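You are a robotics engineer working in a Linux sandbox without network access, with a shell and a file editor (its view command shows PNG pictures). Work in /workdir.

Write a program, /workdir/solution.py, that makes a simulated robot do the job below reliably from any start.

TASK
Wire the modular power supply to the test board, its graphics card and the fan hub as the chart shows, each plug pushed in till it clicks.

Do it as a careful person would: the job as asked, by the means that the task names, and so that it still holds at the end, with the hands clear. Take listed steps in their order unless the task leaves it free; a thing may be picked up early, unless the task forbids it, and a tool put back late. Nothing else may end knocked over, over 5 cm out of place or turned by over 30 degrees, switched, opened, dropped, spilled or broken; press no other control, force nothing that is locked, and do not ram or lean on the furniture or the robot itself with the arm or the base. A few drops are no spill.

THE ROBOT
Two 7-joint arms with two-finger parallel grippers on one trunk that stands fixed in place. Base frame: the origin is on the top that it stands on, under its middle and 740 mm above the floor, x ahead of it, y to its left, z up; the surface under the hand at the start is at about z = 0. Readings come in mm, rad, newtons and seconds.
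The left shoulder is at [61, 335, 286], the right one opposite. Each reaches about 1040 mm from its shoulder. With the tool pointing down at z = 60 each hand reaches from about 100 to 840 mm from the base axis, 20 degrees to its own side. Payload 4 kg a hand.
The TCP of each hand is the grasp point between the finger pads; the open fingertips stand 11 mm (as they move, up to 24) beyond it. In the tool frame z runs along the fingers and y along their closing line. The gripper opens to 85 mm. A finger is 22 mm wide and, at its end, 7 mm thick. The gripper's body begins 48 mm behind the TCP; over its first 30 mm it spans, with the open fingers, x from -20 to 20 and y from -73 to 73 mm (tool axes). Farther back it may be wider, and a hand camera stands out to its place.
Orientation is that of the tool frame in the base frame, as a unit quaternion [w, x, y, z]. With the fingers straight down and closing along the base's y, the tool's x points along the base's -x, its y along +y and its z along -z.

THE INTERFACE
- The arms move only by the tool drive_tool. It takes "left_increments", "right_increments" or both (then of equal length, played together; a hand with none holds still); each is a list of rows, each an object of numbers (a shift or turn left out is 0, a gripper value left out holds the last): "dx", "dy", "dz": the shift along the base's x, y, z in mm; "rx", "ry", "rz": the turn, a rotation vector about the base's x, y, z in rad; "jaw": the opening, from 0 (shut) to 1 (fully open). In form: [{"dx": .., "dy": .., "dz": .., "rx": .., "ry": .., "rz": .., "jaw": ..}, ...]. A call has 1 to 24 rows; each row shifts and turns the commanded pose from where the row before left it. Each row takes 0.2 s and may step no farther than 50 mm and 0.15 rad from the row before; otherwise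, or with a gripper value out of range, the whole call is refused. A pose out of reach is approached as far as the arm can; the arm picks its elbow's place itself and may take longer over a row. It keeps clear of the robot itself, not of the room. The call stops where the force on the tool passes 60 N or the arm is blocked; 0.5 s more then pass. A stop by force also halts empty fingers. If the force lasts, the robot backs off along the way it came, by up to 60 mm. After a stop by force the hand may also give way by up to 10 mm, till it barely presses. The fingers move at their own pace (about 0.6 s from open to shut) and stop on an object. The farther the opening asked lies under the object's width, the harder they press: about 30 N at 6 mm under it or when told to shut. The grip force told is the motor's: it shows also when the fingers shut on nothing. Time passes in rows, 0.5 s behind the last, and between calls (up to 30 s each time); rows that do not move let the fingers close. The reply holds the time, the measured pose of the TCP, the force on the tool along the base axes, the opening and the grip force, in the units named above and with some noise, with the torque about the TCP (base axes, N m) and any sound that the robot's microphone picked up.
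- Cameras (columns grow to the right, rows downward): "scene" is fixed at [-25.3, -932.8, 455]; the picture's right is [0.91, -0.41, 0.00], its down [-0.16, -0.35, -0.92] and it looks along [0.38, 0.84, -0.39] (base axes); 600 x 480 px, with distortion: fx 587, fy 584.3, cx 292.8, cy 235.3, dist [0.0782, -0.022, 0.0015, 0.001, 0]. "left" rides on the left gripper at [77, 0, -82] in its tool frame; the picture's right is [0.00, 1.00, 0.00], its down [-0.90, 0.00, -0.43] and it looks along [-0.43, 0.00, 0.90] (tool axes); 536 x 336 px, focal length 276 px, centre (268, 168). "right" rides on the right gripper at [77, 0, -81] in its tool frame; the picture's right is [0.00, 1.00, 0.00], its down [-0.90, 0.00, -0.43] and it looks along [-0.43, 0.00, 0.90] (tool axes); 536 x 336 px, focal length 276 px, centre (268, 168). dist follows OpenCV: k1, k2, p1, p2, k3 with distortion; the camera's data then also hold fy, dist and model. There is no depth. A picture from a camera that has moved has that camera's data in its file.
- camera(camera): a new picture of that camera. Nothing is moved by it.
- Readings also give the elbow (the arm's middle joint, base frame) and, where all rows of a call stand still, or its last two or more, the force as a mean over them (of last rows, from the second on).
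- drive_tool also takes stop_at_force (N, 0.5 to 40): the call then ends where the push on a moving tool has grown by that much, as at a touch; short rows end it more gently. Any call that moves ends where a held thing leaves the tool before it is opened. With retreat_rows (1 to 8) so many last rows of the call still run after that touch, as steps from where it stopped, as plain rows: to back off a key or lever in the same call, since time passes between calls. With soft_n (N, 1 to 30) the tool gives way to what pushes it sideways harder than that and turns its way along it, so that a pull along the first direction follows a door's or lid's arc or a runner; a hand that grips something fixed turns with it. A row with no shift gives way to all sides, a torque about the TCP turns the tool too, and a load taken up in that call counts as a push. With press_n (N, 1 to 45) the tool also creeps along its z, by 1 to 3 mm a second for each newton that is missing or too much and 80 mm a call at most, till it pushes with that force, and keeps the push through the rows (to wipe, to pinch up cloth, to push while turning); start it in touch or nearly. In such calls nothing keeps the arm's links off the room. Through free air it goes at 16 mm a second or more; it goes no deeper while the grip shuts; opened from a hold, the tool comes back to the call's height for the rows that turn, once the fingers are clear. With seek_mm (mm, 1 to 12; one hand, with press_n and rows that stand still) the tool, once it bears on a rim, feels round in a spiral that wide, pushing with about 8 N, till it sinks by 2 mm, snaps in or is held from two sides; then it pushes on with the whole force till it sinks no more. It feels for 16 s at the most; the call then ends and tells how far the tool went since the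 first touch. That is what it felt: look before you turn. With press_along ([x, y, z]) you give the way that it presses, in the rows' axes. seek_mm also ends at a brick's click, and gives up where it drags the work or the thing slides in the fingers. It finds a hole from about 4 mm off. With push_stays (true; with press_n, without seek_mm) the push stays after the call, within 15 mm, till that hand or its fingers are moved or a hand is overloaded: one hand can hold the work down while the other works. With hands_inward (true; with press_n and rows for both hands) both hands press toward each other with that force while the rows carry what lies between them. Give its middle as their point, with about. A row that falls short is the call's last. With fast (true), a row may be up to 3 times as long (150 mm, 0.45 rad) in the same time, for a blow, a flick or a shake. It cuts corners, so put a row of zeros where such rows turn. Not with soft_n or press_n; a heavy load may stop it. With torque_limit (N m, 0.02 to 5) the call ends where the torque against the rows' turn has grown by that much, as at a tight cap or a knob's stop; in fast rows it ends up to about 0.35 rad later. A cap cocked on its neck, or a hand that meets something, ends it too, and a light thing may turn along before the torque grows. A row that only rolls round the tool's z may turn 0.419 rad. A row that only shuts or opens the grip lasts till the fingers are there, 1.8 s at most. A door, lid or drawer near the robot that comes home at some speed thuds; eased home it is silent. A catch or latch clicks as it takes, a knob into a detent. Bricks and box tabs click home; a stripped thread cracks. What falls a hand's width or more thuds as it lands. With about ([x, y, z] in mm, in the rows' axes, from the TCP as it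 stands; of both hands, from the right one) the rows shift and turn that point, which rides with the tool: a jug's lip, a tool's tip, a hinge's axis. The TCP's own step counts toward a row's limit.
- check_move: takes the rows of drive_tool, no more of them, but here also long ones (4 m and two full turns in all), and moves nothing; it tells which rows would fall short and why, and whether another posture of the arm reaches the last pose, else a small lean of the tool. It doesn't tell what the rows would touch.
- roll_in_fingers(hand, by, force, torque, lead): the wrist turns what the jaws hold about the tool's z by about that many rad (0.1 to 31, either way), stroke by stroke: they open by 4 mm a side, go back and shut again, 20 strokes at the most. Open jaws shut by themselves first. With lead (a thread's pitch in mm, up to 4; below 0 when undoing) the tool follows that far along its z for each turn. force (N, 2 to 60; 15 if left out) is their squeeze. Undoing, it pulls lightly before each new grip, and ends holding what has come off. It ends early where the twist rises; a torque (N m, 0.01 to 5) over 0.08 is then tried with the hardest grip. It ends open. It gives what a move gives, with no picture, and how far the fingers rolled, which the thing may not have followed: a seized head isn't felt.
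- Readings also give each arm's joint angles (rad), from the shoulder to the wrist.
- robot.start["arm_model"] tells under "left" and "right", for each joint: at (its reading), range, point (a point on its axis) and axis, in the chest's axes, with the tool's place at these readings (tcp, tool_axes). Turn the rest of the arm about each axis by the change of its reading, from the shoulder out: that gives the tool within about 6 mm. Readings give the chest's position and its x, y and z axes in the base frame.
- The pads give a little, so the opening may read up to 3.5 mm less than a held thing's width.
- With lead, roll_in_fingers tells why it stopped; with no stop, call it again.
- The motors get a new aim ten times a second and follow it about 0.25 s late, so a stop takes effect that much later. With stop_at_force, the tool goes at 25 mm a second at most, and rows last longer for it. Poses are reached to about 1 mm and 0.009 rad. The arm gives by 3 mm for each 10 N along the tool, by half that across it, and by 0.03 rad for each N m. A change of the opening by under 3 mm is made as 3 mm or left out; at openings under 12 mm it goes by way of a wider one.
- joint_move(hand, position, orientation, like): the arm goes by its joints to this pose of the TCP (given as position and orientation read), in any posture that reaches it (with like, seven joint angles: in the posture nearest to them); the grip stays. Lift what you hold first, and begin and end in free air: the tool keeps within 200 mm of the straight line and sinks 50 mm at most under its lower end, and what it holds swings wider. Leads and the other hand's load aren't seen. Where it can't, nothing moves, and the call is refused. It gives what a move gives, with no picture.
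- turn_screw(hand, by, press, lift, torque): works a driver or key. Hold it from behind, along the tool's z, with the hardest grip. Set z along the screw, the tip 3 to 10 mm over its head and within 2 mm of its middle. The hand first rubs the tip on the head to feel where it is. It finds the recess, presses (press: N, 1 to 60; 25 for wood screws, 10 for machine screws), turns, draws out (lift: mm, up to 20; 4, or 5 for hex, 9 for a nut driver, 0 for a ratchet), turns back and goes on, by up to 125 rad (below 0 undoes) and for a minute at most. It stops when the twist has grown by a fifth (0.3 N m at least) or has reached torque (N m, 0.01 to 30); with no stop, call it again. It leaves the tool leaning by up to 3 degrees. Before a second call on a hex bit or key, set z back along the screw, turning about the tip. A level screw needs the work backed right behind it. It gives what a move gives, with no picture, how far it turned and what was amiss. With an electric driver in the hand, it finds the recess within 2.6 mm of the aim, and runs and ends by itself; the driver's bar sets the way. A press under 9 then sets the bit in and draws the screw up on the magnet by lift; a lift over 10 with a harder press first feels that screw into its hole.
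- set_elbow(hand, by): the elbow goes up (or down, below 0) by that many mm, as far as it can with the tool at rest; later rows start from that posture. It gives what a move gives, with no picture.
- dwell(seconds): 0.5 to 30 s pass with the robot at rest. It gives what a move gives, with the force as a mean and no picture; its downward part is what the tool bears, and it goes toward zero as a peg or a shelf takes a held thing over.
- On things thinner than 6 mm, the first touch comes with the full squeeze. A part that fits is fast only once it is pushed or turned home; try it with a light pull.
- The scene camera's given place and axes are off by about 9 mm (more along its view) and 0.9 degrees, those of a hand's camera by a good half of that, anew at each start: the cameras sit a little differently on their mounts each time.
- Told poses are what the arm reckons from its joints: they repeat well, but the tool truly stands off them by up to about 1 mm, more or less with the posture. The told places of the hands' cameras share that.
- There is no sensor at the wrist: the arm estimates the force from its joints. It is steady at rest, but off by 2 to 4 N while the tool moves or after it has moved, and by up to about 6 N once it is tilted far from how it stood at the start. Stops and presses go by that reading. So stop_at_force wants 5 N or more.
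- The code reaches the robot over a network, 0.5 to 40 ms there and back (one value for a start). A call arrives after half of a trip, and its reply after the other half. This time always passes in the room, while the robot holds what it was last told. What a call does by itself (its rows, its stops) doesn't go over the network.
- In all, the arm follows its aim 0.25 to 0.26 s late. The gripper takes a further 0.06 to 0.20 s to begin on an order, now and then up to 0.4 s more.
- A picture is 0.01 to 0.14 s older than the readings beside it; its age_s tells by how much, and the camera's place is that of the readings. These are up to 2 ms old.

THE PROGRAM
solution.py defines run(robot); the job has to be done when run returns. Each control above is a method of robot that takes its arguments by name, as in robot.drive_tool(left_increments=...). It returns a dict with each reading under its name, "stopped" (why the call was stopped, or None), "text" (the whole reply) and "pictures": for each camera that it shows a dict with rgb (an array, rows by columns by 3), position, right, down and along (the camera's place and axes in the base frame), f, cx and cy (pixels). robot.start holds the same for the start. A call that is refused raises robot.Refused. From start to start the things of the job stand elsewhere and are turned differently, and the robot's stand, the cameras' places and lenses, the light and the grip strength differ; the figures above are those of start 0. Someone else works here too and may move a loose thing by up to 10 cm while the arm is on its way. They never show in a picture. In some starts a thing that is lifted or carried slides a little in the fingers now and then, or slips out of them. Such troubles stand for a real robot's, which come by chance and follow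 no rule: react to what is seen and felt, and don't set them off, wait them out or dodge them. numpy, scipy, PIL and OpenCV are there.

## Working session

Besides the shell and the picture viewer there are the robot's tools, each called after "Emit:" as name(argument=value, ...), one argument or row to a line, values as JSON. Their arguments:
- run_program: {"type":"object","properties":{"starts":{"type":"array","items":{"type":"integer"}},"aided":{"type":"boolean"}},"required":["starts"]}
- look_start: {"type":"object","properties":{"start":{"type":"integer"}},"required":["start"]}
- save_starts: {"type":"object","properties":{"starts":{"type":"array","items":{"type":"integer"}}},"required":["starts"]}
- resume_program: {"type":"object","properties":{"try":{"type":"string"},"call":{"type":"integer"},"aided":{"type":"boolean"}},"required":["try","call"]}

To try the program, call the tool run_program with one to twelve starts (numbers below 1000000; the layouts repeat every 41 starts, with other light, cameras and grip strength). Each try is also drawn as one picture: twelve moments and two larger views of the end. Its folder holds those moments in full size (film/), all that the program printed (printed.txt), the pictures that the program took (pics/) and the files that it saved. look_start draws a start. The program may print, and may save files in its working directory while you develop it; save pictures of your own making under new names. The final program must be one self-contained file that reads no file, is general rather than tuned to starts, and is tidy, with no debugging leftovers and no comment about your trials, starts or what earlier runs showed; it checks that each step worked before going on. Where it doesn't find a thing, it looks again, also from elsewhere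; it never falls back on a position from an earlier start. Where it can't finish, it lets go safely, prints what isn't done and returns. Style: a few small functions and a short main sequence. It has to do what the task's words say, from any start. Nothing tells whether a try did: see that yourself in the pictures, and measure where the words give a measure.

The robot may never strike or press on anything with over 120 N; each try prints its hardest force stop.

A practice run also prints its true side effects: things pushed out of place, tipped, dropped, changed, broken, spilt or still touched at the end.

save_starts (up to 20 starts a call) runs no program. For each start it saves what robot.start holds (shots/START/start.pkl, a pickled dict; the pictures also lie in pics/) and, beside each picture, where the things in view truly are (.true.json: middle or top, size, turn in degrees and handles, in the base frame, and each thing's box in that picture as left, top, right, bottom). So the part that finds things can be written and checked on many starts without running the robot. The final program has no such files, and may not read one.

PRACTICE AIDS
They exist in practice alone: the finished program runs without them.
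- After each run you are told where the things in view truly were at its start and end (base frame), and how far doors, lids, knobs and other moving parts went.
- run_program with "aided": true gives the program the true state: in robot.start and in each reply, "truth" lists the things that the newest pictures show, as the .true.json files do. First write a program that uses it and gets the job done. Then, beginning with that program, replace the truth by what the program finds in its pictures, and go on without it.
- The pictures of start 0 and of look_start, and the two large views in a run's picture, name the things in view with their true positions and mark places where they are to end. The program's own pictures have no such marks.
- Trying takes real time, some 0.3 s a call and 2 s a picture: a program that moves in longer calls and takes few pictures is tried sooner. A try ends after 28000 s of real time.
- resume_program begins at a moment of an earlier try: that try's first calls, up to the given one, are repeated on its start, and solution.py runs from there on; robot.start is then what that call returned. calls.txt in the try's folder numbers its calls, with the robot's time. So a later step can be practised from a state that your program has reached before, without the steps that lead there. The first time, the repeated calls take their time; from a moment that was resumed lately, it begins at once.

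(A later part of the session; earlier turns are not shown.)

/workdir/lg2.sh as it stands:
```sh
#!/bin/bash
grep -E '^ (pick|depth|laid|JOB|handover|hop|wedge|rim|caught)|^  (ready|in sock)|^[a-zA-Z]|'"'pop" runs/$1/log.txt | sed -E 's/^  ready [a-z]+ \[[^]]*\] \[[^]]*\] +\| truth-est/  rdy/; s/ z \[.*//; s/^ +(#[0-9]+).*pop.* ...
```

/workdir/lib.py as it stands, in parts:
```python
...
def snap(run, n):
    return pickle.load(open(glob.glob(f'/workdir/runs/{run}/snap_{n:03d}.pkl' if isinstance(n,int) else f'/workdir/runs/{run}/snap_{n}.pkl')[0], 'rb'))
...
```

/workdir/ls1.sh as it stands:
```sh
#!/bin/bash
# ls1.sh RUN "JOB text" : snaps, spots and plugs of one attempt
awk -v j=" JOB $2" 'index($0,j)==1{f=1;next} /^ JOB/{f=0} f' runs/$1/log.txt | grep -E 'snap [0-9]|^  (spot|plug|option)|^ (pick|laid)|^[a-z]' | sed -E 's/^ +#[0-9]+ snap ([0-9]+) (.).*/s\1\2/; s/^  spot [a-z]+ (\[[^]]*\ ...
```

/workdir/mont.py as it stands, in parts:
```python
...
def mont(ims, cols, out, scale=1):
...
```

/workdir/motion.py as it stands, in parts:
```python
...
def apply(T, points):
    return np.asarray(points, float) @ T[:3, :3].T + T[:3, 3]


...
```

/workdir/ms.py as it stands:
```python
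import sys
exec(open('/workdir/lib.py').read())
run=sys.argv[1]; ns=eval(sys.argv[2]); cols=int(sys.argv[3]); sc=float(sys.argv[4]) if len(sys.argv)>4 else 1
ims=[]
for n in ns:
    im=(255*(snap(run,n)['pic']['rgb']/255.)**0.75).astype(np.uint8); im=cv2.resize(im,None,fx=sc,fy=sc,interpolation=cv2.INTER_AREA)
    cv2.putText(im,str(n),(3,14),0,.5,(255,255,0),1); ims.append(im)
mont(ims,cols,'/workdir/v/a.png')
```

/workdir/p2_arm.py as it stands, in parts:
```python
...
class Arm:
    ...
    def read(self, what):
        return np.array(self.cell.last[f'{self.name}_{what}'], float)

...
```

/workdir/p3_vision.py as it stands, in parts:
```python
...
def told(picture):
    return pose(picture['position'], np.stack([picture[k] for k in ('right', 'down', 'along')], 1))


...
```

View /workdir/v/a.png

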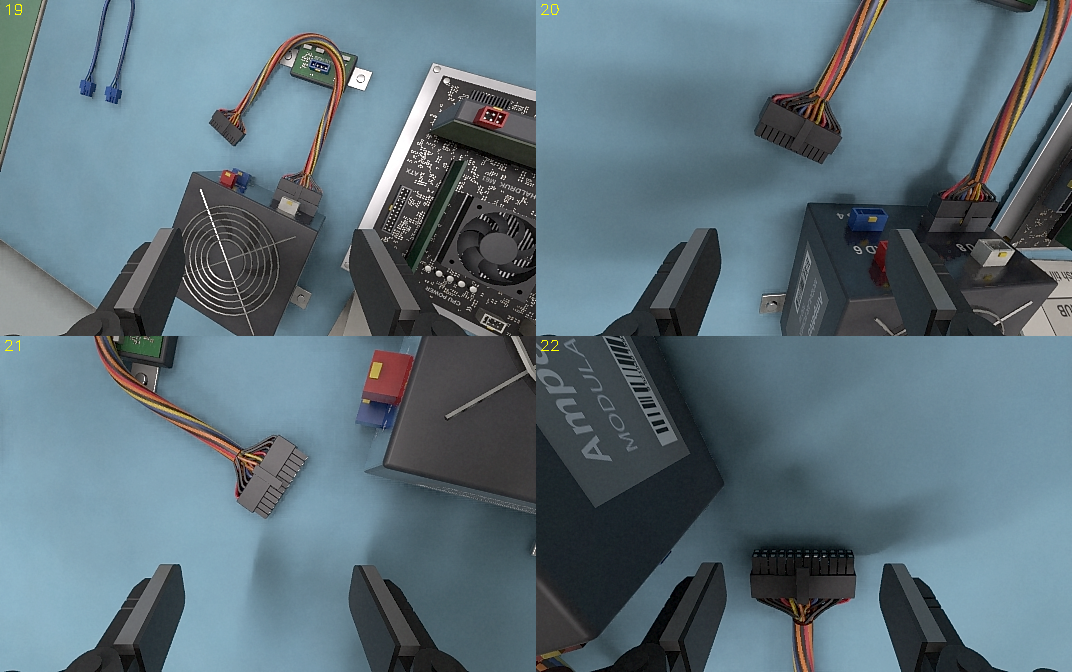

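```bash
cd /workdir; ./lg2.sh 044_start282 | cut -c1-330; ./ls1.sh 044_start282 "red test board 0"; ./ls1.sh 044_start282 "red test board 1"
```

```text
 |bench [459.7 -93.1 0. 0. 0. 0.4] [0.38 0.46]
 |socket l body 10 38 |rdy [1.2 0.4 -0. ] y0 t93 |rim -0.6~2.9 |d8.4 T |ok bla-p
 |handover r nose -50 84 |handover 30 |rdy [0.1 0.2 -1.5] y-90 t1 |rim -0.1~3.7 |d8.5 T |ok bla-t |in?0.1,-0.1 |in?0.71,-0.7
 |socket r body 0 33 |rdy [0.5 -0.3 -0.5] y0 t91 |rim -0.3~2.8 |d10.9 T |ok blu-p
 |handover r nose 0 58 |handover 22 |rdy [0. 0.4 0.4] y-1 t2 |rim 0.2~2.9 |d10.4 T |ok blu-f |in?0.64,-0.7 |in?0.33,0.2
 |handover r nose 0 59 |XX whi-t plug must be taken anew |laid 348 292
 |handover r nose 0 53 |handover 21 |rdy [-0.1 -0.6 -0.8] y0 t3 |rim 0.1~3.8 |d10.8 T |ok whi-t
 |socket l body -10 60 |rdy [0.6 0.3 -0.3] y0 t89 |rdy [1.2 -1.1 0.5] y0 t89 |rim 0.2~-0.3~-0.4~-0.3~-0.6~-0.4~1.8 |d9.4 T |ok whi-p |in?0.67,-0.9 |in?0.59,0.4
 |XX red-t no loose plug was found that a hand can get at
 |XX red-t no loose plug was found that a hand can get at
 |XX red-t no loose plug was found that a hand can get at
 |XX red-t no loose plug was found that a hand can get at
 |XX red-t no loose plug was found that a hand can get at
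 |table l lead 30 127 |XX red-t plug must be taken anew |laid 311 308
 |table l lead 0 121 |XX red-t jaws missed the plug
 |table l lead 30 130 |XX red-t plug is no longer there
 |table l lead 15 137 |XX red-t plug must be taken anew |laid 219 400 |abort |Not done: the red plug is not in the test board. |Not done: the red plug is not in the power supply.
s121l s122l s123l s124l spot[287.6 174.6 31. ] s125l s126l 
 plug red [287.7 181.9 27.1] [93 6 82] 0.0 0.29 0.4 | truth-est [0.6 0.8 0.2] yaw 76.0 tilt 86 
 plug red [288.9 179.4 29.4] [-91 4 -4] 0.0 0.23 0.36 | truth-est [14.2 1.2 -1.8] yaw 76.0 tilt 86 
 plug red [289.4 112.9 31.8] [-90 -6 -8] 0.0 0.27 -0.16 | truth-est [-52.3 -0.4 2.1] yaw 76.0 tilt 86 spot[289.4 182.2 53.2] s127l s128l 
 plug red [289.4 182.3 27.8] [ 93 5 -113] 0.0 0.26 0.34 | truth-est [ 0.4 -0.4 -2.1] yaw 76.0 tilt 86 
 plug red [289.8 183.4 31.2] [ 93 -3 154] 0.0 0.18 0.31 | truth-est [-0.7 -1. -0.4] yaw 76.0 tilt 86 
 plug red [287.7 122.8 24.7] [89 7 38] 0.0 0.24 -0.16 | truth-est [59.1 5.3 7.5] yaw 76.0 tilt 86 s129l s130l spot[415. 10.8 10.6] s131l s132l 
 plug red [421.8 11.5 5. ] [12 7 1] 1.0 0.32 0.72 | truth-est [-0.3 1.4 1.1] yaw 10.0 tilt 79 
 plug red [420.2 12.1 10.2] [ 11 14 178] -1.2 0.25 0.69 | truth-est [ 2.1 -0.4 1.1] yaw 10.0 tilt 79 
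 plug red [324.2 -23. 33.8] [-143 -17 56] 0.0 0.32 -0.05 | truth-est [-85.9 17. -21.9] yaw 10.0 tilt 79 spot[411.7 22.5 24.3] s133l s134l 
 plug red [421. 11.5 5.3] [11 9 -1] -0.0 0.37 0.8 | truth-est [0.4 1.1 0.5] yaw 10.0 tilt 79 
 plug red [420. 13.8 12. ] [ 15 2 103] 0.0 0.23 0.73 | truth-est [ 1.5 -3. -0.2] yaw 10.0 tilt 79 
 plug red [340.4 -10.1 25.5] [-157 -17 30] 0.0 0.29 -0.1 | truth-est [-67.9 10.7 -1.1] yaw 10.0 tilt 79 s135r s136r spot[278.9 46.7 26. ] s137l s138l s139l s140l s141l s142l 
 plug red [357.4 -2.3 8.5] [-163 8 43] 0.1 0.24 -0.07 | truth-est [-47.8 -2.5 -9.1] yaw 10.0 tilt 79 
 plug red [281.4 107.2 23.6] [-81 38 128] 0.0 0.29 -0.36 | truth-est [-45.3 -39.9 5.4] yaw 76.0 tilt 86 spot[285.4 97.5 27.4] s143l s144l s145l s146l 
 plug red [287.7 182.1 26.6] [92 5 82] 0.0 0.27 0.32 | truth-est [0.4 1.3 0.4] yaw 76.0 tilt 86 
 plug red [290.4 181.6 35. ] [88 -6 3] 0.0 0.18 0.24 | truth-est [ 0.7 -0.1 -7. ] yaw 76.0 tilt 86 
 plug red [287.8 109.6 31.5] [ 87 20 -21] 0.0 0.18 -0.17 | truth-est [70.1 -5.6 17.1] yaw 76.0 tilt 86 s147l s148l spot[289.1 0.5 51. ] s149l s150l s151l s152l s153l s154l 
 plug red [272.6 87.7 36. ] [ 95 -2 -58] 0.0 0.17 -0.32 | truth-est [ 93.2 -4.8 -27.4] yaw 76.0 tilt 86 s155r s156r spot[255. 35. 76.] s157l s158l s159l s160l s161l s162l 
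 plug red [283.6 113.3 30.7] [ 91 12 147] 0.0 0.14 -0.25 | truth-est [68.3 12.2 -7.4] yaw 76.0 tilt 86 
 plug red [264.2 30.3 84.2] [ 84 13 -67] 0.0 0.2 -0.07 | truth-est [163.2 14.9 -19.3] yaw 76.0 tilt 86 red plug, test board: no loose plug was found that a hand can get at 

s163l s164l s165l s166l spot[285. 173.6 27.4] s167l s168l 
 plug red [287.3 181.7 27.8] [93 8 80] 0.0 0.27 0.42 | truth-est [ 0.9 -0.4 0.5] yaw 76.0 tilt 86 
 plug red [291.9 154.5 26.9] [-88 -6 15] 0.0 0.18 -0.2 | truth-est [-10.4 0. 2.6] yaw 76.0 tilt 86 
 plug red [287. 123. 23.4] [86 23 26] 0.0 0.22 -0.18 | truth-est [53.6 11.5 20.5] yaw 76.0 tilt 86 s169l s170l spot[417. 12.5 12.5] s171l s172l 
 plug red [421. 12.3 6.1] [11 12 3] -0.6 0.31 0.65 | truth-est [ 0.3 0.3 -0.7] yaw 10.0 tilt 79 
 plug red [420.4 12.4 6. ] [11 11 5] 0.4 0.3 0.64 | truth-est [ 0.8 0.2 -0.2] yaw 10.0 tilt 79 spot[415. 23.3 30.4] s173l s174l 
 plug red [421.1 12. 5.6] [10 10 1] -0.0 0.36 0.8 | truth-est [0.1 0.5 0.1] yaw 10.0 tilt 79 
 plug red [420.8 12.4 10.1] [ 10 11 153] -0.6 0.29 0.71 | truth-est [ 1.2 -1.2 0.5] yaw 10.0 tilt 79 
 plug red [337.3 -8.2 26.9] [-160 -29 12] 0.0 0.28 -0.1 | truth-est [-68. 12.2 17.8] yaw 10.0 tilt 79 s175r s176r spot[272.5 44.2 29.8] s177l s178l 
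 plug red [278.7 29. 61.5] [97 7 57] 0.0 0.3 0.09 | truth-est [ -18.9 -118.3 77.9] yaw 10.0 tilt 79 
 plug red [279.8 43.6 57.7] [103 -8 -36] 0.0 0.31 -0.05 | truth-est [127.8 -5.1 -63. ] yaw 76.0 tilt 86 
 plug red [322.7 42.6 15.3] [-69 12 -9] 0.0 0.2 -0.1 | truth-est [70.6 71.1 16.3] yaw 10.0 tilt 79 spot[283. 96.5 26.2] s179l s180l s181l s182l 
 plug red [287.9 182.5 26.6] [92 3 79] 0.0 0.3 0.4 | truth-est [0.1 1.5 0.4] yaw 76.0 tilt 86 
 plug red [287.9 182.1 33.3] [ 89 -1 102] 0.0 0.17 0.39 | truth-est [ 0.7 -3.7 1.3] yaw 76.0 tilt 86 
 plug red [288.2 102.9 28.5] [ 86 34 -61] 0.0 0.17 -0.16 | truth-est [ 67.2 -33.5 20.9] yaw 76.0 tilt 86 s183l s184l s185r s186r red plug, test board: no loose plug was found that a hand can get at 
```

```bash
cd /workdir; python3 ms.py 044_start282 "[123,124,125,126,131,132]" 2 1
```

```text
(no output)
```

View /workdir/v/a.png

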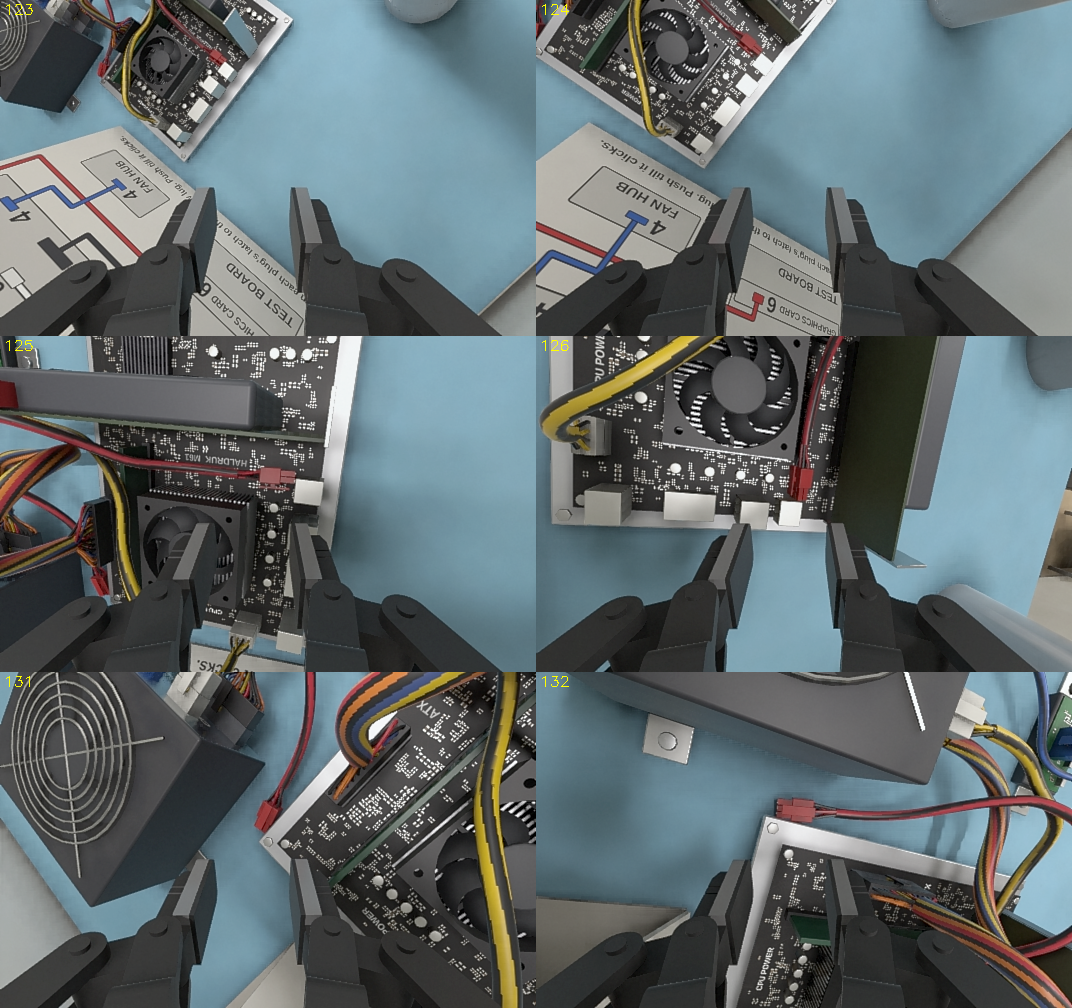

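```bash
cd /workdir; for r in $(ls -d runs/0{39,40,41,42,43}_* 2>/dev/null | xargs -n1 basename); do n=$(grep -c "no loose plug" runs/$r/log.txt); [ $n -gt 0 ] && echo "$r: $(grep 'no loose plug' runs/$r/log.txt | cut -d: -f1 | sort | uniq -c | tr '\n' ' ') $(grep -c '^ok' runs/$r/log.txt) ok $(grep -c '^Not done' runs/$r/log.txt) notdone"; done; ./ls1.sh 044_start282 "white test board 0" 150;  ./ls1.sh 044_start282 "white test board 1" 150; ./ls1.sh 044_start282 "white power supply 0" 150
```

```text
043_start205:       1 red plug, power supply  10 ok 0 notdone
043_start216:       5 red plug, power supply  12 ok 2 notdone
043_start243:       4 red plug, power supply  10 ok 2 notdone
s58l s59l s60l s61l spot[269.6 286.9 10.2] s62l s63l 
 plug white [271.2 284.3 5.4] [-39 -1 0] -0.5 0.39 0.87 | truth-est [-0.4 -0.1 0.1] yaw -39.0 tilt 90 
 plug white [271.2 284.6 5.3] [-40 5 2] 0.5 0.3 0.88 | truth-est [-0.3 -0.5 -0.8] yaw -39.0 tilt 90 
 plug white [303. 323.6 6.5] [-26 16 -1] -0.1 0.17 0.61 | truth-est [ 0.4 4. -3.7] yaw -39.0 tilt 90 
 opt handover right nose 0 [1. 0. 0.] 13 30.4 9.0 59.3 
 opt handover right nose 0 [-1. -0. 0.] 13 30.4 11.7 61.8 
 opt handover right nose 20 [-0.9 -0. -0.3] 7 31.6 22.2 142.7 
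 opt handover right nose 20 [0.9 0. 0.3] 7 31.6 24.6 143.9 
 pick handover right nose 0 13 [271.2 284.3 5.4 -0.8 -1.2 -39.2] 59 s64r white plug, test board: the plug must be taken anew laid [348.5 292.1 7. 0. 0

s65l s66l s67l s68l spot[305.8 322.7 10.6] s69l s70l s71l s72l 
 plug white [304. 325.4 6.4] [-42 16 1] -0.8 0.17 0.56 | truth-est [ 0.7 0.1 -3.4] yaw -41.0 tilt 90 
 plug white [347. 293.5 5.5] [-17 -2 0] -0.1 0.33 0.83 | truth-est [ 0.5 -0. -0. ] yaw -17.0 tilt 90 
 plug white [346.7 294.2 11.9] [ -16 -9 -140] -0.6 0.19 0.81 | truth-est [0.2 2.5 0.7] yaw -17.0 tilt 90 
 opt handover left nose -10 [-1. -0. 0.2] 17 29.4 0.8 58.9 
 opt handover left nose -10 [ 1. 0. -0.2] 17 29.4 1.8 56.2 
 opt handover left nose 0 [-1. -0. 0.] 13 28.1 3.4 58.8 
 opt handover left nose 0 [1. 0. 0.] 13 28.1 4.2 55.9 
 opt handover right nose 0 [1. 0. 0.] 13 28.1 2.6 53.0 
 opt handover right nose -10 [ 1. 0. -0.2] 17 29.4 2.6 56.0 
 opt handover right nose 0 [-1. -0. 0.] 13 28.1 4.4 54.2 
 opt handover right nose -10 [-1. -0. 0.2] 17 29.4 4.3 57.1 
 opt handover right nose 10 [1. 0. 0.2] 11 29.0 9.0 133.6 
 pick handover right nose 0 13 [347. 293.5 5.5 -0.3 -2.3 -17.5] 53 s73r s74r s75l s76r s77l s78l ok whi-t 

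s79r s80r s81l s82l spot[203.3 212.5 17.7] s83l s84l 
 plug white [196.2 210.5 16.5] [ 89 -1 -33] 0.0 0.24 0.08 | truth-est [111. -92.1 -73.2] yaw 46.0 tilt 80 
 plug white [201. 195.8 16.2] [ 75 24 -106] 0.0 0.24 -0.07 | truth-est [139.7 -27.8 -92.3] yaw 46.0 tilt 80 spot[284.7 116.4 27.4] s85l s86l 
 plug white [282.8 109. 25.7] [ -89 0 -115] 0.0 0.14 0.17 | truth-est [-47.4 -71.2 110.5] yaw 0.0 tilt 0 
 plug white [280.8 52.1 32.4] [-20 21 75] 0.0 0.15 -0.19 | truth-est [ 85.3 78.8 -139.6] yaw 0.0 tilt 0 s87l s88l spot[305. 180. 22.4] s89l s90l s91l 
 plug white [291.3 140.3 23.7] [-169 20 -158] 0.0 0.13 0.05 | truth-est [-115.3 12.6 21.6] yaw 0.0 tilt 0 
 plug white [311. 152.7 39.9] [-14 40 165] 0.0 0.1 -0.07 | truth-est [ 81.4 -20.7 -73.3] yaw 0.0 tilt 0 spot[366.8 62.6 26. ] s95l s96l s97l s98l s99r
 plug white [416.5 150.9 62. ] [ 95 -14 -107] 0.0 0.13 -0.11 | truth-est [19.9 22. 5.8] yaw 0.0 tilt 0 
 plug white [301.2 178. 18.1] [177 1 104] 0.0 0.14 0.09 | truth-est [-104.9 19.9 -12.4] yaw 0.0 tilt 0 spot[392.9 119.6 22.2] s107l s108l 
 plug white [406.8 120.5 16.6] [87 11 83] 0.0 0.14 0.21 | truth-est [49.8 33.3 6.6] yaw 0.0 tilt 1 
 plug white [387.7 100.5 21.4] [ 69 -35 -78] 1.1 0.14 0.28 | truth-est [79.2 23.3 -7.3] yaw 0.0 tilt 1 s109l s110l spot[315.5 317.3 11.9] s111l s112l 
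 plug white [321.2 316. 5.8] [37 3 -5] -0.1 0.34 0.43 | truth-est [ 0.7 -0.5 -0.1] yaw 37.0 tilt 86 
 opt socket left body -10 [-1. -0. 0.2] -12 57.8 1.7 59.8 
 opt socket left body -20 [-0.9 -0. 0.3] -8 58.3 1.3 60.1 
 opt socket left body -30 [-0.9 -0. 0.5] -4 59.0 1.9 61.9 
 opt socket left body 0 [-1. -0. 0.] -14 57.2 5.4 62.3 
 opt socket right body 10 [-1. -0. -0.2] -18 58.2 8.8 68.4 
 pick socket left body -10 -12 [321.2 316. 5.8 -6. 1. 37.2] 60 s113l s114l s115l s116r ok whi-p s117r s118r s119l s120l 
grep: runs/039_start157/log.txt: No such file or directory
bash: [: -gt: unary operator expected
grep: runs/041_start135/log.txt: No such file or directory
bash: [: -gt: unary operator expected
```

```bash
cd /workdir; python3 ms.py 044_start282 "[58,59,60,61,62,63,65,66,67,79,80,81]" 3 0.85
```

```text
(no output)
```

View /workdir/v/a.png

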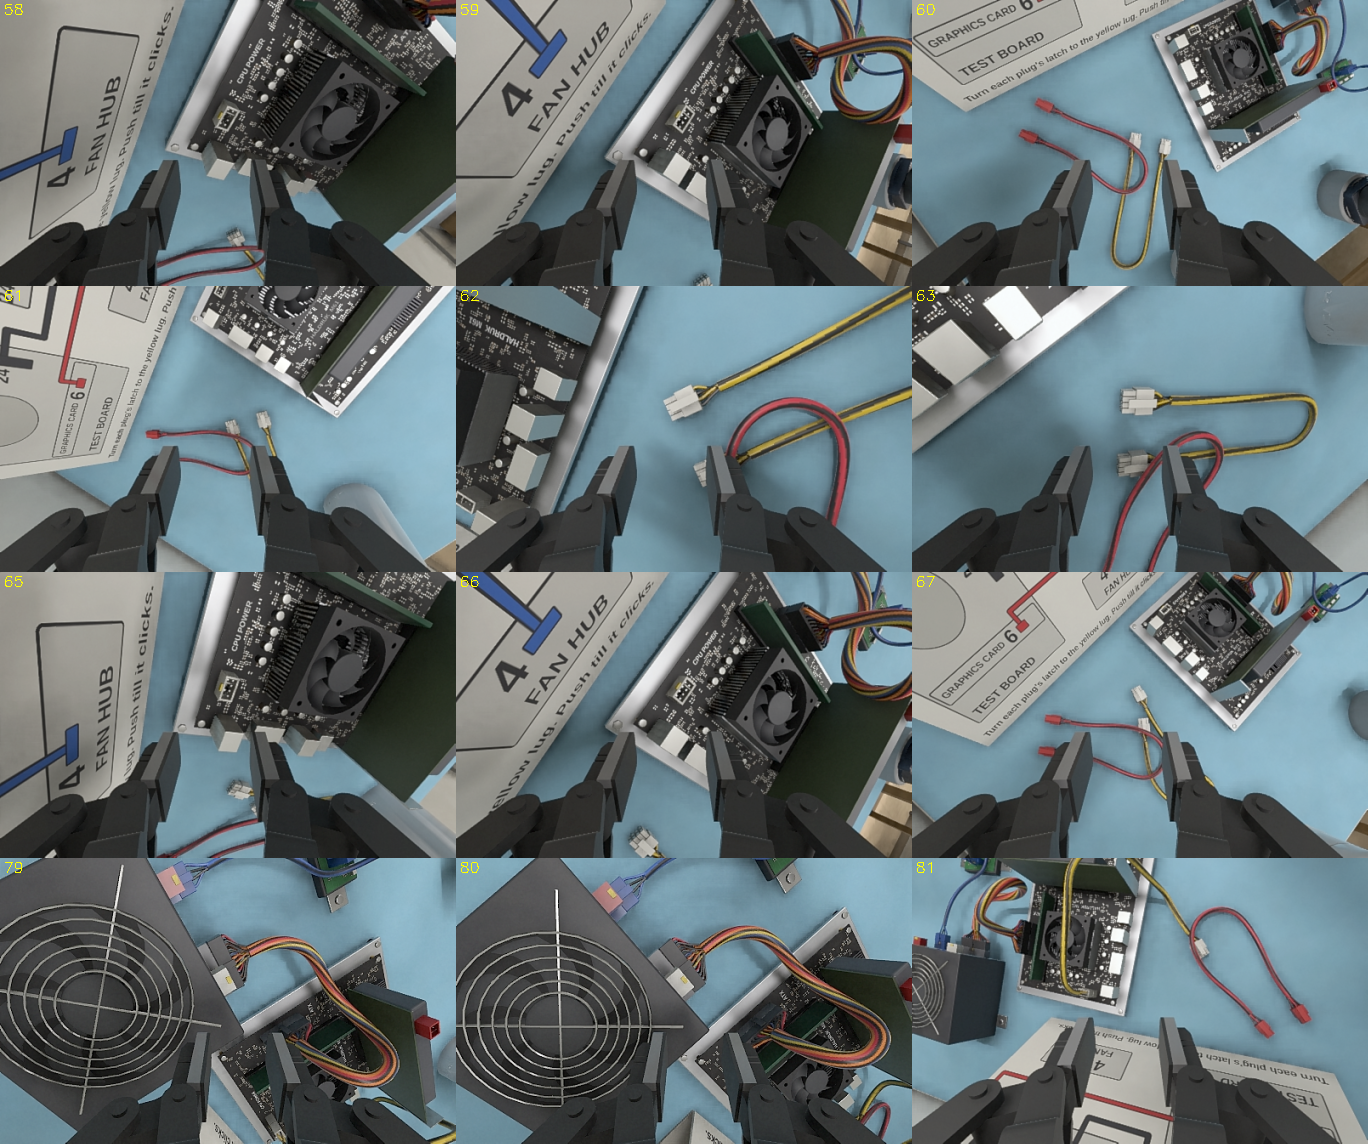

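```bash
cd /workdir; cat > t101.py <<'E'
from lib import *
import re,os
by={}
for r in sorted(glob.glob('runs/0[2-4]*_start*')):
    if os.path.exists(r+'/snap_002.pkl') and os.path.exists(r+'/snap_005.pkl') and os.path.exists(r+'/snap_008.pkl'):
        s=int(r.split('start')[1]); 
        try:
            if 'bench' in open(r+'/log.txt').read()[:20000]: by[s%41]=r[5:]
        except: pass
print(sorted(by), len(by)); pickle.dump(by,open('bylayout.pkl','wb'))
side=int(sys.argv[1]); ims=[]
for l in sorted(by)[int(sys.argv[2]):int(sys.argv[3])]:
    s=snap(by[l],2 if side>0 else 5); p=s['pic']; cam=told(p)
    g=np.mgrid[0:270,0:270]; X=620-g[0]*2.; Y=side*330+270-g[1]*2.
    q=apply(inv(cam),np.stack([X,Y,0*X+5],-1).reshape(-1,3)); uv=(q[:,:2]/q[:,2:]*p['f']+[p['cx'],p['cy']]).reshape(270,270,2).astype('f')
    im=cv2.remap(p['rgb'],uv[...,0],uv[...,1],cv2.INTER_CUBIC); cv2.putText(im,str(l),(3,14),0,.5,(255,255,0),1); ims.append(im)
mont(ims,6,'v/a.png')
E
python3 t101.py 1 0 24
```

```text
[0, 1, 2, 3, 4, 5, 6, 7, 8, 9, 10, 11, 12, 13, 14, 15, 16, 17, 18, 19, 20, 21, 22, 23, 24, 25, 26, 27, 28, 29, 30, 31, 32, 33, 35, 36, 37, 38, 39] 39
```

View /workdir/v/a.png

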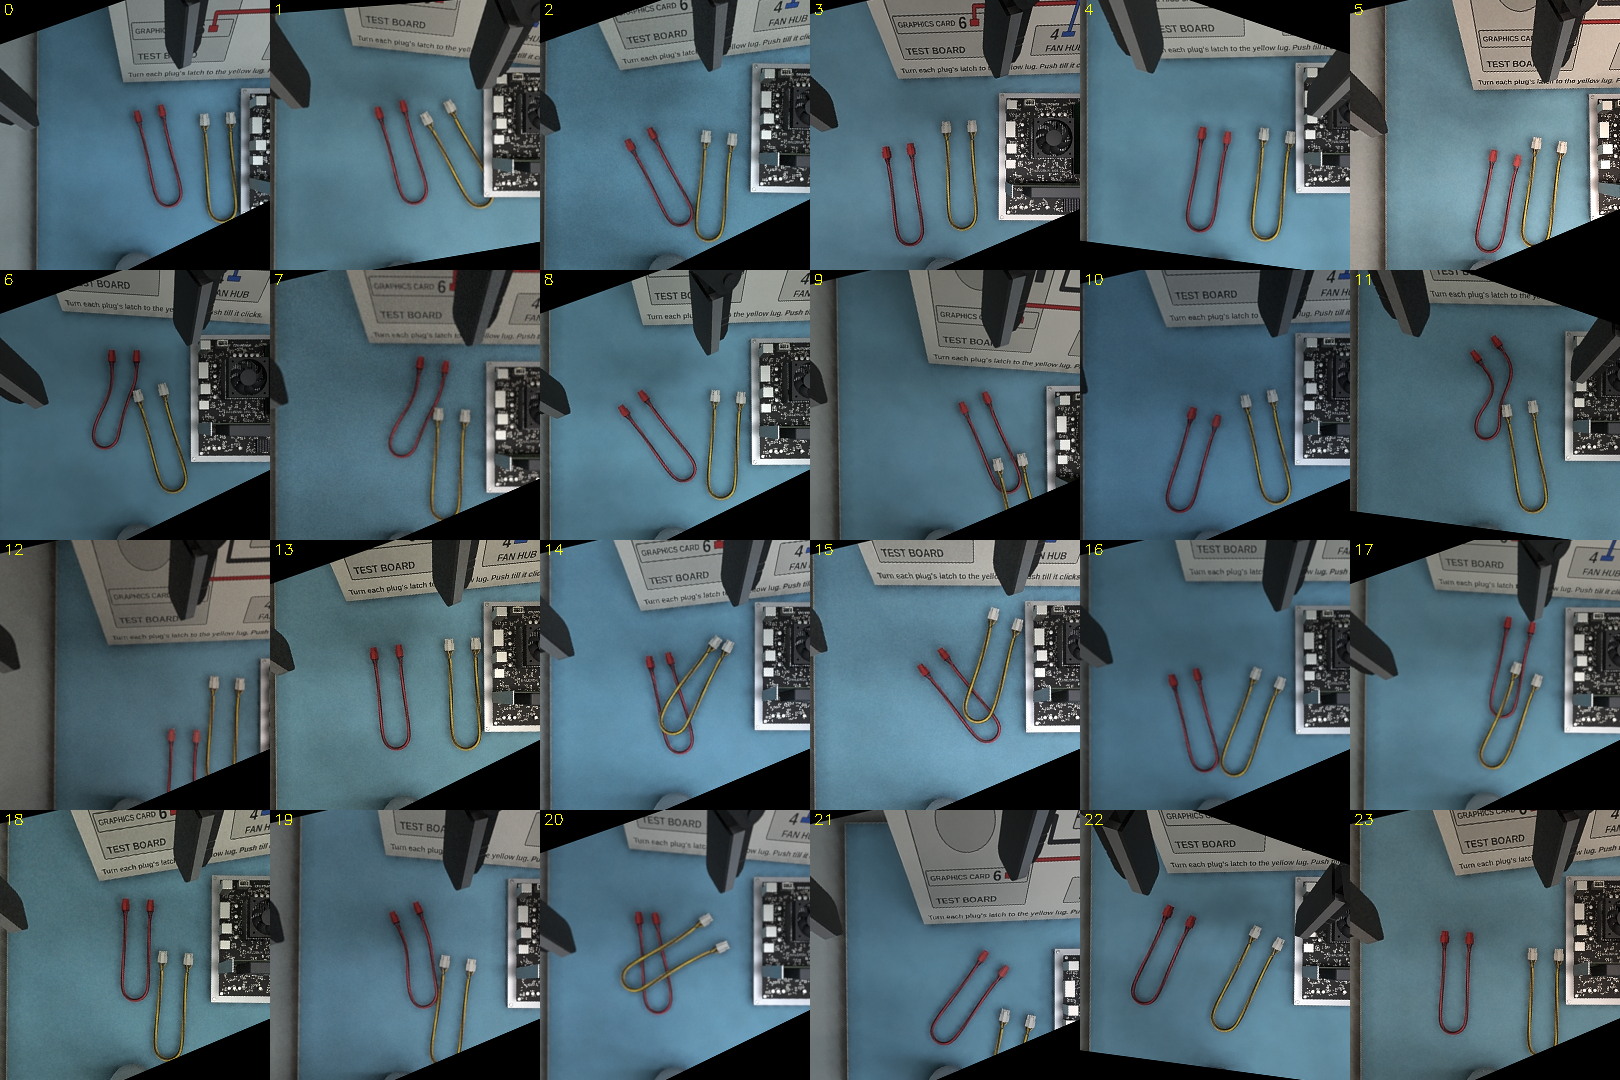

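```bash
cd /workdir; python3 t101.py 1 24 41
```

```text
[0, 1, 2, 3, 4, 5, 6, 7, 8, 9, 10, 11, 12, 13, 14, 15, 16, 17, 18, 19, 20, 21, 22, 23, 24, 25, 26, 27, 28, 29, 30, 31, 32, 33, 35, 36, 37, 38, 39] 39
```

View /workdir/v/a.png

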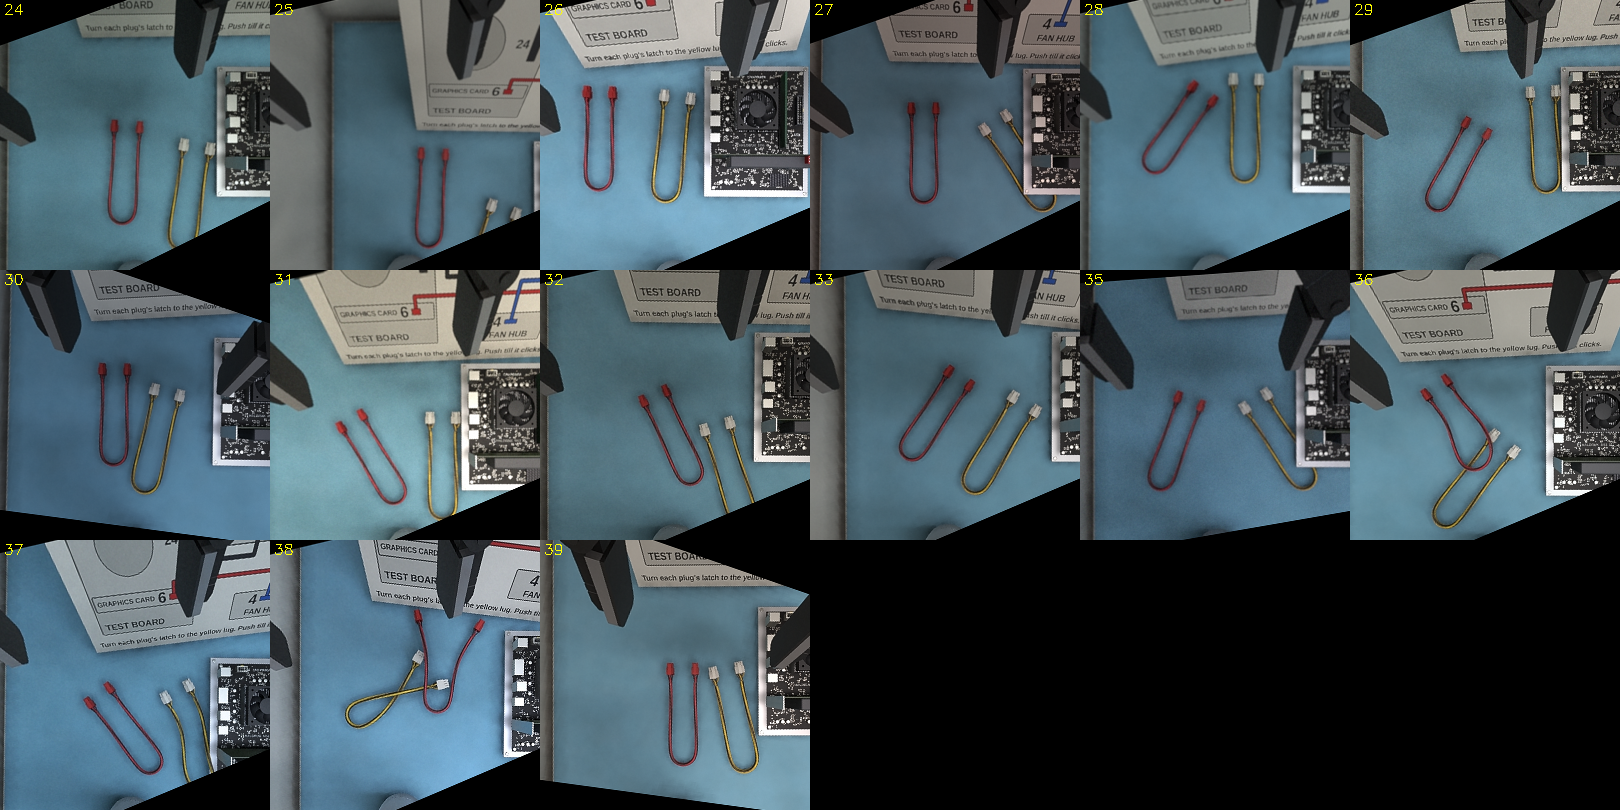

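```bash
cd /workdir; ls -dt runs/*_start{1,27,34,35,42,68,75,76,83,109,116,117,124,150,157,158,165,191,198,199,206} 2>/dev/null; for f in x1.py x2.py x3.py y0.py y1.py xf.py; do echo "== $f"; head -60 $f; done
```

```text
runs/039_start157
runs/038_start157
runs/037_start76
runs/036_start76
runs/032_start83
runs/033_start76
runs/035_start76
runs/033_start83
runs/034_start83
runs/033_start68
== x1.py

def run(robot):
    cell = Cell(robot)
    survey(cell)
    home = np.array([330., 300, 0])
    job = Record(colour='white', fixture='test board', home=home, near=home, tried=[], attempts=1, vain_searches=0, since=0, anchor=None)
    job.views = measure_fixture(cell, job); job.socket = cell.socket(job); job.takes = socket_grips(cell, job)
    B = cell.things['test board'][0]
    arm = cell.left
    for way in ((-1, 0.5, 0.45), (-0.2, 1, 0.45)):
        with suppress(Trouble):
            arm.look(apply(B, [-115., 95, 4]), 150, way)
    plugs, views = find_plugs(cell, job)
    P = min(plugs, key=lambda P: (inv(B) @ P)[1, 3])
    print('inner', six(inv(B) @ P))
    arm.look(apply(B, [-60., 130, 4]), 300, UP)
    grips = best_grips(cell, GRIPS['white', 'body'], P)
    opts = [(g.cost + arm.plan([poised(P @ g.pose, 60), P @ g.pose], None, [arm.other.rest])[0], k) for k, g in enumerate(grips)]
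    grip = grips[min(opts)[1]]; print('grip', grip.lean, min(opts))
    arm.jaws(grip.width + 2 * PLAY)
    arm.reach(poised(P @ grip.pose, 60), arm.plan([poised(P @ grip.pose, 60), P @ grip.pose], None, [arm.other.rest])[1][0])
    arm.shift(poised(P @ grip.pose, 15)); arm.ease(P @ grip.pose)
    close_on(arm, grip, P, P)
    arm.shift(pose([0, 0, 14]) @ arm.tool, 5)
    arm.see()
    for k in range(12):
        arm.jog(4 * P[:3, 0], 2, stop_at_force=12)
        if norm(arm.force) > 24 or arm.width < 12: break
    arm.see()
== x2.py
WIRING = WIRING[:2]
== x3.py
_run0 = run
def run(robot):
    _run0(robot)
    cell = robot.cell
    print(' JOB end check')
    for colour, fixture in WIRING:
        job = Record(colour=colour, fixture=fixture); job.socket = cell.socket(job)
        seat = cell.seated.pop((fixture, colour), None)
        with suppress(Trouble):
            plug_in_socket(job, measure_fixture(cell, job))
        if seat: cell.seated[fixture, colour] = seat
    for arm in cell.arms:
        with suppress(Trouble):
            arm.retire()
== y0.py
def tr(cell, arm, job, tag):
    cell.robot.camera(camera=arm.name)
    ts = [t for t in LOG.truth if t['name'].startswith(job.colour) and 'plug' in t['name']]
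    t = min(ts, key=lambda t: norm(job.socket[:3, 3] - t['centre']))
    print(tag, *(apply(inv(job.socket), np.array(t['centre'], float)) + [8.8 + 9.5, 0, -1.8]).round(1)[[0, 2]], t['tilt'], 'e', *((inv(job.socket) @ arm.plug)[[0, 2], 3] + [9.5, 0]).round(1), 'F', *(arm.force @ job.socket[:3, :3]).round()[[0, 2]], int(clicked(job, arm)))
def rows(way, n): return [dict(zip(('dx', 'dy', 'dz'), (way / n).tolist()))] * n
== y1.py

def run(robot):
    cell = restore(robot, STATE)
    arm = cell.left
    B = cell.things['test board'][0]
    def show():
        cell.robot.camera(camera='scene')
        print('lead', [apply(inv(B), np.array(t['corners'])).round().tolist() for t in LOG.truth if t['name'].startswith('eight')])
    P = B @ pose([19.4, 161.7, 5], turn('z', 30.9))
    L = P @ pose([-38, 0, -1])
    pivot = apply(B, [-83., 101, 0])
    def swung(T, a): return pose(pivot) @ pose(axes=turn('z', a)) @ pose(-pivot) @ T
    best = []
    for lean in (-30, -40, -50):
      for H in (pose(), HALF_TURN):
       for end in (45, 55, 65):
        G = L @ leaning(lean) @ pose([0, 0, 0 - tip(8)]) @ H
        G = raised(G, 1 - apply(G, finger_points(8))[:, 2].min())
        last = raised(swung(L, end), 30) @ leaning(-45) @ inv(L @ leaning(0)) @ L @ leaning(0) @ inv(leaning(0)) @ inv(L) @ G if 0 else raised(swung(G, end), 30)
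        c, chain = arm.plan([poised(G, 60), G] + [raised(swung(G, a), 25) for a in np.linspace(0, end, 4)], None, [arm.other.rest])
        best.append((c + lean - end / 3, lean, end, G, chain))
    print([(round(b[0]), b[1], b[2]) for b in best])
    c, lean, end, G, chain = min(best, key=lambda b: b[0])
    arm.jaws(24); arm.reach(poised(G, 60), chain[0]); arm.shift(poised(G, 15)); arm.ease(G); arm.jaws(0)
    arm.grip = Record(pose=inv(L) @ arm.tool, width=arm.width)
    arm.shift(pose([0, 0, 20] - 4 * P[:3, 0]) @ arm.tool, 5)
    T = arm.tool
    arm.follow(*[swung(pose(-3 * P[:3, 0]) @ T, a) for a in np.linspace(0, end, 4)[1:]])
    show()
    for want in range(14, 56, 2):
        u = unit(arm.plug[:3, 3] - pivot) if norm(arm.force) < 14 else unit(-arm.force)
        u = unit(u * [1, 1, 0]) + [0, 0, 0.3]
        arm.jog(u * np.clip(0.6 * (want - norm(arm.force)), -6, 8), 2)
        print('P', six(inv(B) @ arm.plug)[:3], arm.force, round(norm(arm.force), 1), arm.width)
        if arm.width < 2: break
    show(); arm.see()
== xf.py

_work_on = work_on
def work_on(cell, job, jobs):
    if not hasattr(cell, 'forced'):
        r = np.random.default_rng(int(abs(sum(cell.robot.start['left_position'])) * 10))
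        cell.forced = list(r.permutation(['black', 'blue', 'blue', 'white', 'white', 'red', 'red', 'red'])[:2]); print(' forced', cell.forced)
    _work_on(cell, job, jobs)
    if job.colour in cell.forced and cell.done(job):
        cell.forced = [c for c in cell.forced if c != job.colour]
        attempt(cell, lift_clear, job, jobs)
```

```bash
cd /workdir; ls runs/038_start157 | head -30 | tr '\n' ' '; tail -32 runs/038_start157/log.txt | cut -c1-170; echo; tail -30 runs/039_start157/printed.txt | cut -c1-200; echo; tail -45 runs/037_start76/log.txt | grep -v "^    #" | cut -c1-250
```

```text
tail: cannot open 'runs/038_start157/log.txt' for reading: No such file or directory
tail: cannot open 'runs/039_start157/printed.txt' for reading: No such file or directory
tail: cannot open 'runs/037_start76/log.txt' for reading: No such file or directory
```

```bash
cd /workdir; for r in 036_start76 035_start76 034_start83 033_start76 033_start83 033_start68 032_start83; do echo "== $r $(ls runs/$r | wc -l)"; ls runs/$r | grep -v snap | tr '\n' ' '; done; echo; tail -24 runs/035_start76/log.txt | sed -E "s/\{'head pan[^}]*\}//; s/ T \[[^]]*\]//" | cut -c1-170; echo;  tail -24 runs/034_start83/log.txt | sed -E "s/\{'head pan[^}]*\}//; s/ T \[[^]]*\]//"| cut -c1-170
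```

```text
== 036_start76 12
calls.pkl calls.txt film.png log.txt printed.txt solution.py == 035_start76 10
calls.pkl calls.txt film.png log.txt printed.txt solution.py == 034_start83 14
calls.pkl calls.txt film.png log.txt printed.txt solution.py == 033_start76 26
calls.pkl calls.txt film.png log.txt notes.pkl printed.txt solution.py == 033_start83 26
calls.pkl calls.txt film.png log.txt notes.pkl printed.txt solution.py == 033_start68 26
calls.pkl calls.txt film.png log.txt notes.pkl printed.txt solution.py == 032_start83 266
calls.pkl calls.txt film.png log.txt notes.pkl printed.txt solution.py 
lead [[[-32.0, 189.0, 5.0], [-32.0, 189.0, 5.0], [-174.0, 89.0, 4.0], [-147.0, 60.0, 4.0]]]
    #24 dr l 166.1 [266.1, 264.5, 50.1] F [16.2, -16.8, 4.5] w 20.6 41.6 {'stop_at_force': 12}  
P [-90.4 193.7  27.3] 124 23.8 20.6
    #25 dr l 167.0 [261.8, 267.4, 50.6] F [17.0, -21.7, 7.1] w 20.6 41.8 {'stop_at_force': 12}  
P [-94.6 196.5  27.8] 134 28.5 20.6
    #26 dr l 168.1 [259.6, 269.9, 51.2] F [13.4, -22.5, 8.9] w 20.3 41.5 {'stop_at_force': 12}  
P [-96.9 198.8  28.4] 128 27.7 20.3
    #27 dr l 169.1 [258.2, 267.7, 53.5] F [5.2, -7.8, 5.1] w 20.3 41.4 {'stop_at_force': 12} stopped in row 1 (left hand): the force on the tool changed by as much as was
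P [-98.5 196.4  30.6] 121 10.7 20.3
    #28 dr l 170.3 [257.4, 267.3, 55.1] F [3.8, -3.9, 3.3] w 19.9 41.2 {'stop_at_force': 12} stopped in row 2 (left hand): the force on the tool changed by as much as was
P [-99.3 196.   32.2] 124 6.4 19.9
    #29 dr l 171.2 [263.0, 270.2, 54.5] F [2.1, -10.2, 2.8] w 19.9 41.8 {'stop_at_force': 12}  
P [-93.7 198.7  31.6] 31 10.8 19.9
    #30 dr l 172.4 [261.0, 270.2, 56.7] F [1.3, -4.7, 0.9] w 19.9 41.6 {'stop_at_force': 12} stopped in row 2 (left hand): the force on the tool changed by as much as was
P [-95.4 198.4  33.9] 102 5.0 19.9
    #31 dr l 173.3 [266.5, 273.5, 56.9] F [1.5, -8.1, 0.5] w 19.6 41.8 {'stop_at_force': 12}  
P [-89.9 201.5  34.1] 31 8.3 19.6
    #32 dr l 174.6 [268.3, 274.0, 57.3] F [3.8, -6.6, 2.2] w 19.6 41.8 {'stop_at_force': 12} stopped in row 2 (left hand): the force on the tool changed by as much as was
P [-88.  201.9  34.5] 100 7.9 19.6
    #33 dr l 175.5 [262.1, 283.2, 56.0] F [2.8, 0.2, -1.0] w 7.7 0.0 {'stop_at_force': 12} stopped in row 2 (left hand): the held thing left the tool; the commanded pose 
P [-94.4 211.6  33.2] 120 3.0 7.7
    #34 snap 2 scene
lead [[[-32.0, 189.0, 5.0], [-32.0, 189.0, 5.0], [-174.0, 89.0, 4.0], [-147.0, 60.0, 4.0]]]
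    #35 snap 3 left

P [-121.   229.6   52.     4.3   12.1  109.6] 22.1
    #58 dr l 196.7 [244.5, 297.4, 74.1] F [7.9, -17.7, -10.5] w 18.8 30.1 {'stop_at_force': 12}  
P [-121.   229.6   52.     4.3   12.1  109.6] 22.0
    #59 dr l 197.5 [244.5, 297.4, 74.1] F [8.0, -17.6, -10.7] w 18.8 29.1 {'stop_at_force': 12}  
P [-121.   229.6   52.     4.3   12.1  109.6] 22.1
    #60 dr l 198.2 [244.5, 297.4, 74.1] F [7.8, -17.6, -10.8] w 18.8 29.8 {'stop_at_force': 12}  
P [-121.   229.6   52.     4.3   12.1  109.6] 22.1
    #61 dr l 198.9 [244.5, 297.4, 74.1] F [7.9, -17.8, -10.7] w 18.8 29.4 {'stop_at_force': 12}  
P [-121.   229.6   52.     4.3   12.1  109.6] 22.2
    #62 dr l 199.6 [244.5, 297.4, 74.1] F [7.8, -17.6, -10.6] w 18.8 29.9 {'stop_at_force': 12}  
P [-121.   229.6   52.     4.3   12.1  109.6] 22.0
    #63 dr l 200.3 [244.5, 297.4, 74.1] F [7.6, -17.8, -10.6] w 18.8 30.4 {'stop_at_force': 12}  
P [-121.   229.6   52.     4.3   12.1  109.6] 22.1
    #64 dr l 201.0 [244.5, 297.4, 74.1] F [7.9, -17.7, -10.4] w 18.8 30.0 {'stop_at_force': 12}  
P [-121.   229.6   52.     4.3   12.1  109.6] 22.0
    #65 dr l 201.8 [244.5, 297.4, 74.1] F [7.7, -17.7, -10.6] w 18.8 29.9 {'stop_at_force': 12}  
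P [-121.   229.6   52.     4.3   12.1  109.6] 22.0
    #66 dr l 202.5 [244.5, 297.4, 74.1] F [7.8, -17.7, -10.6] w 18.8 30.1 {'stop_at_force': 12}  
P [-121.   229.6   52.     4.3   12.1  109.6] 22.1
    #67 snap 5 scene
lead [[[4.0, 203.0, 5.0], [-109.0, 198.0, 46.0], [-146.0, 101.0, 4.0], [-110.0, 84.0, 3.0]]]
    #68 snap 6 scene
lead [[[4.0, 203.0, 5.0], [-109.0, 198.0, 46.0], [-146.0, 101.0, 4.0], [-110.0, 84.0, 3.0]]]
    #69 snap 7 left
```

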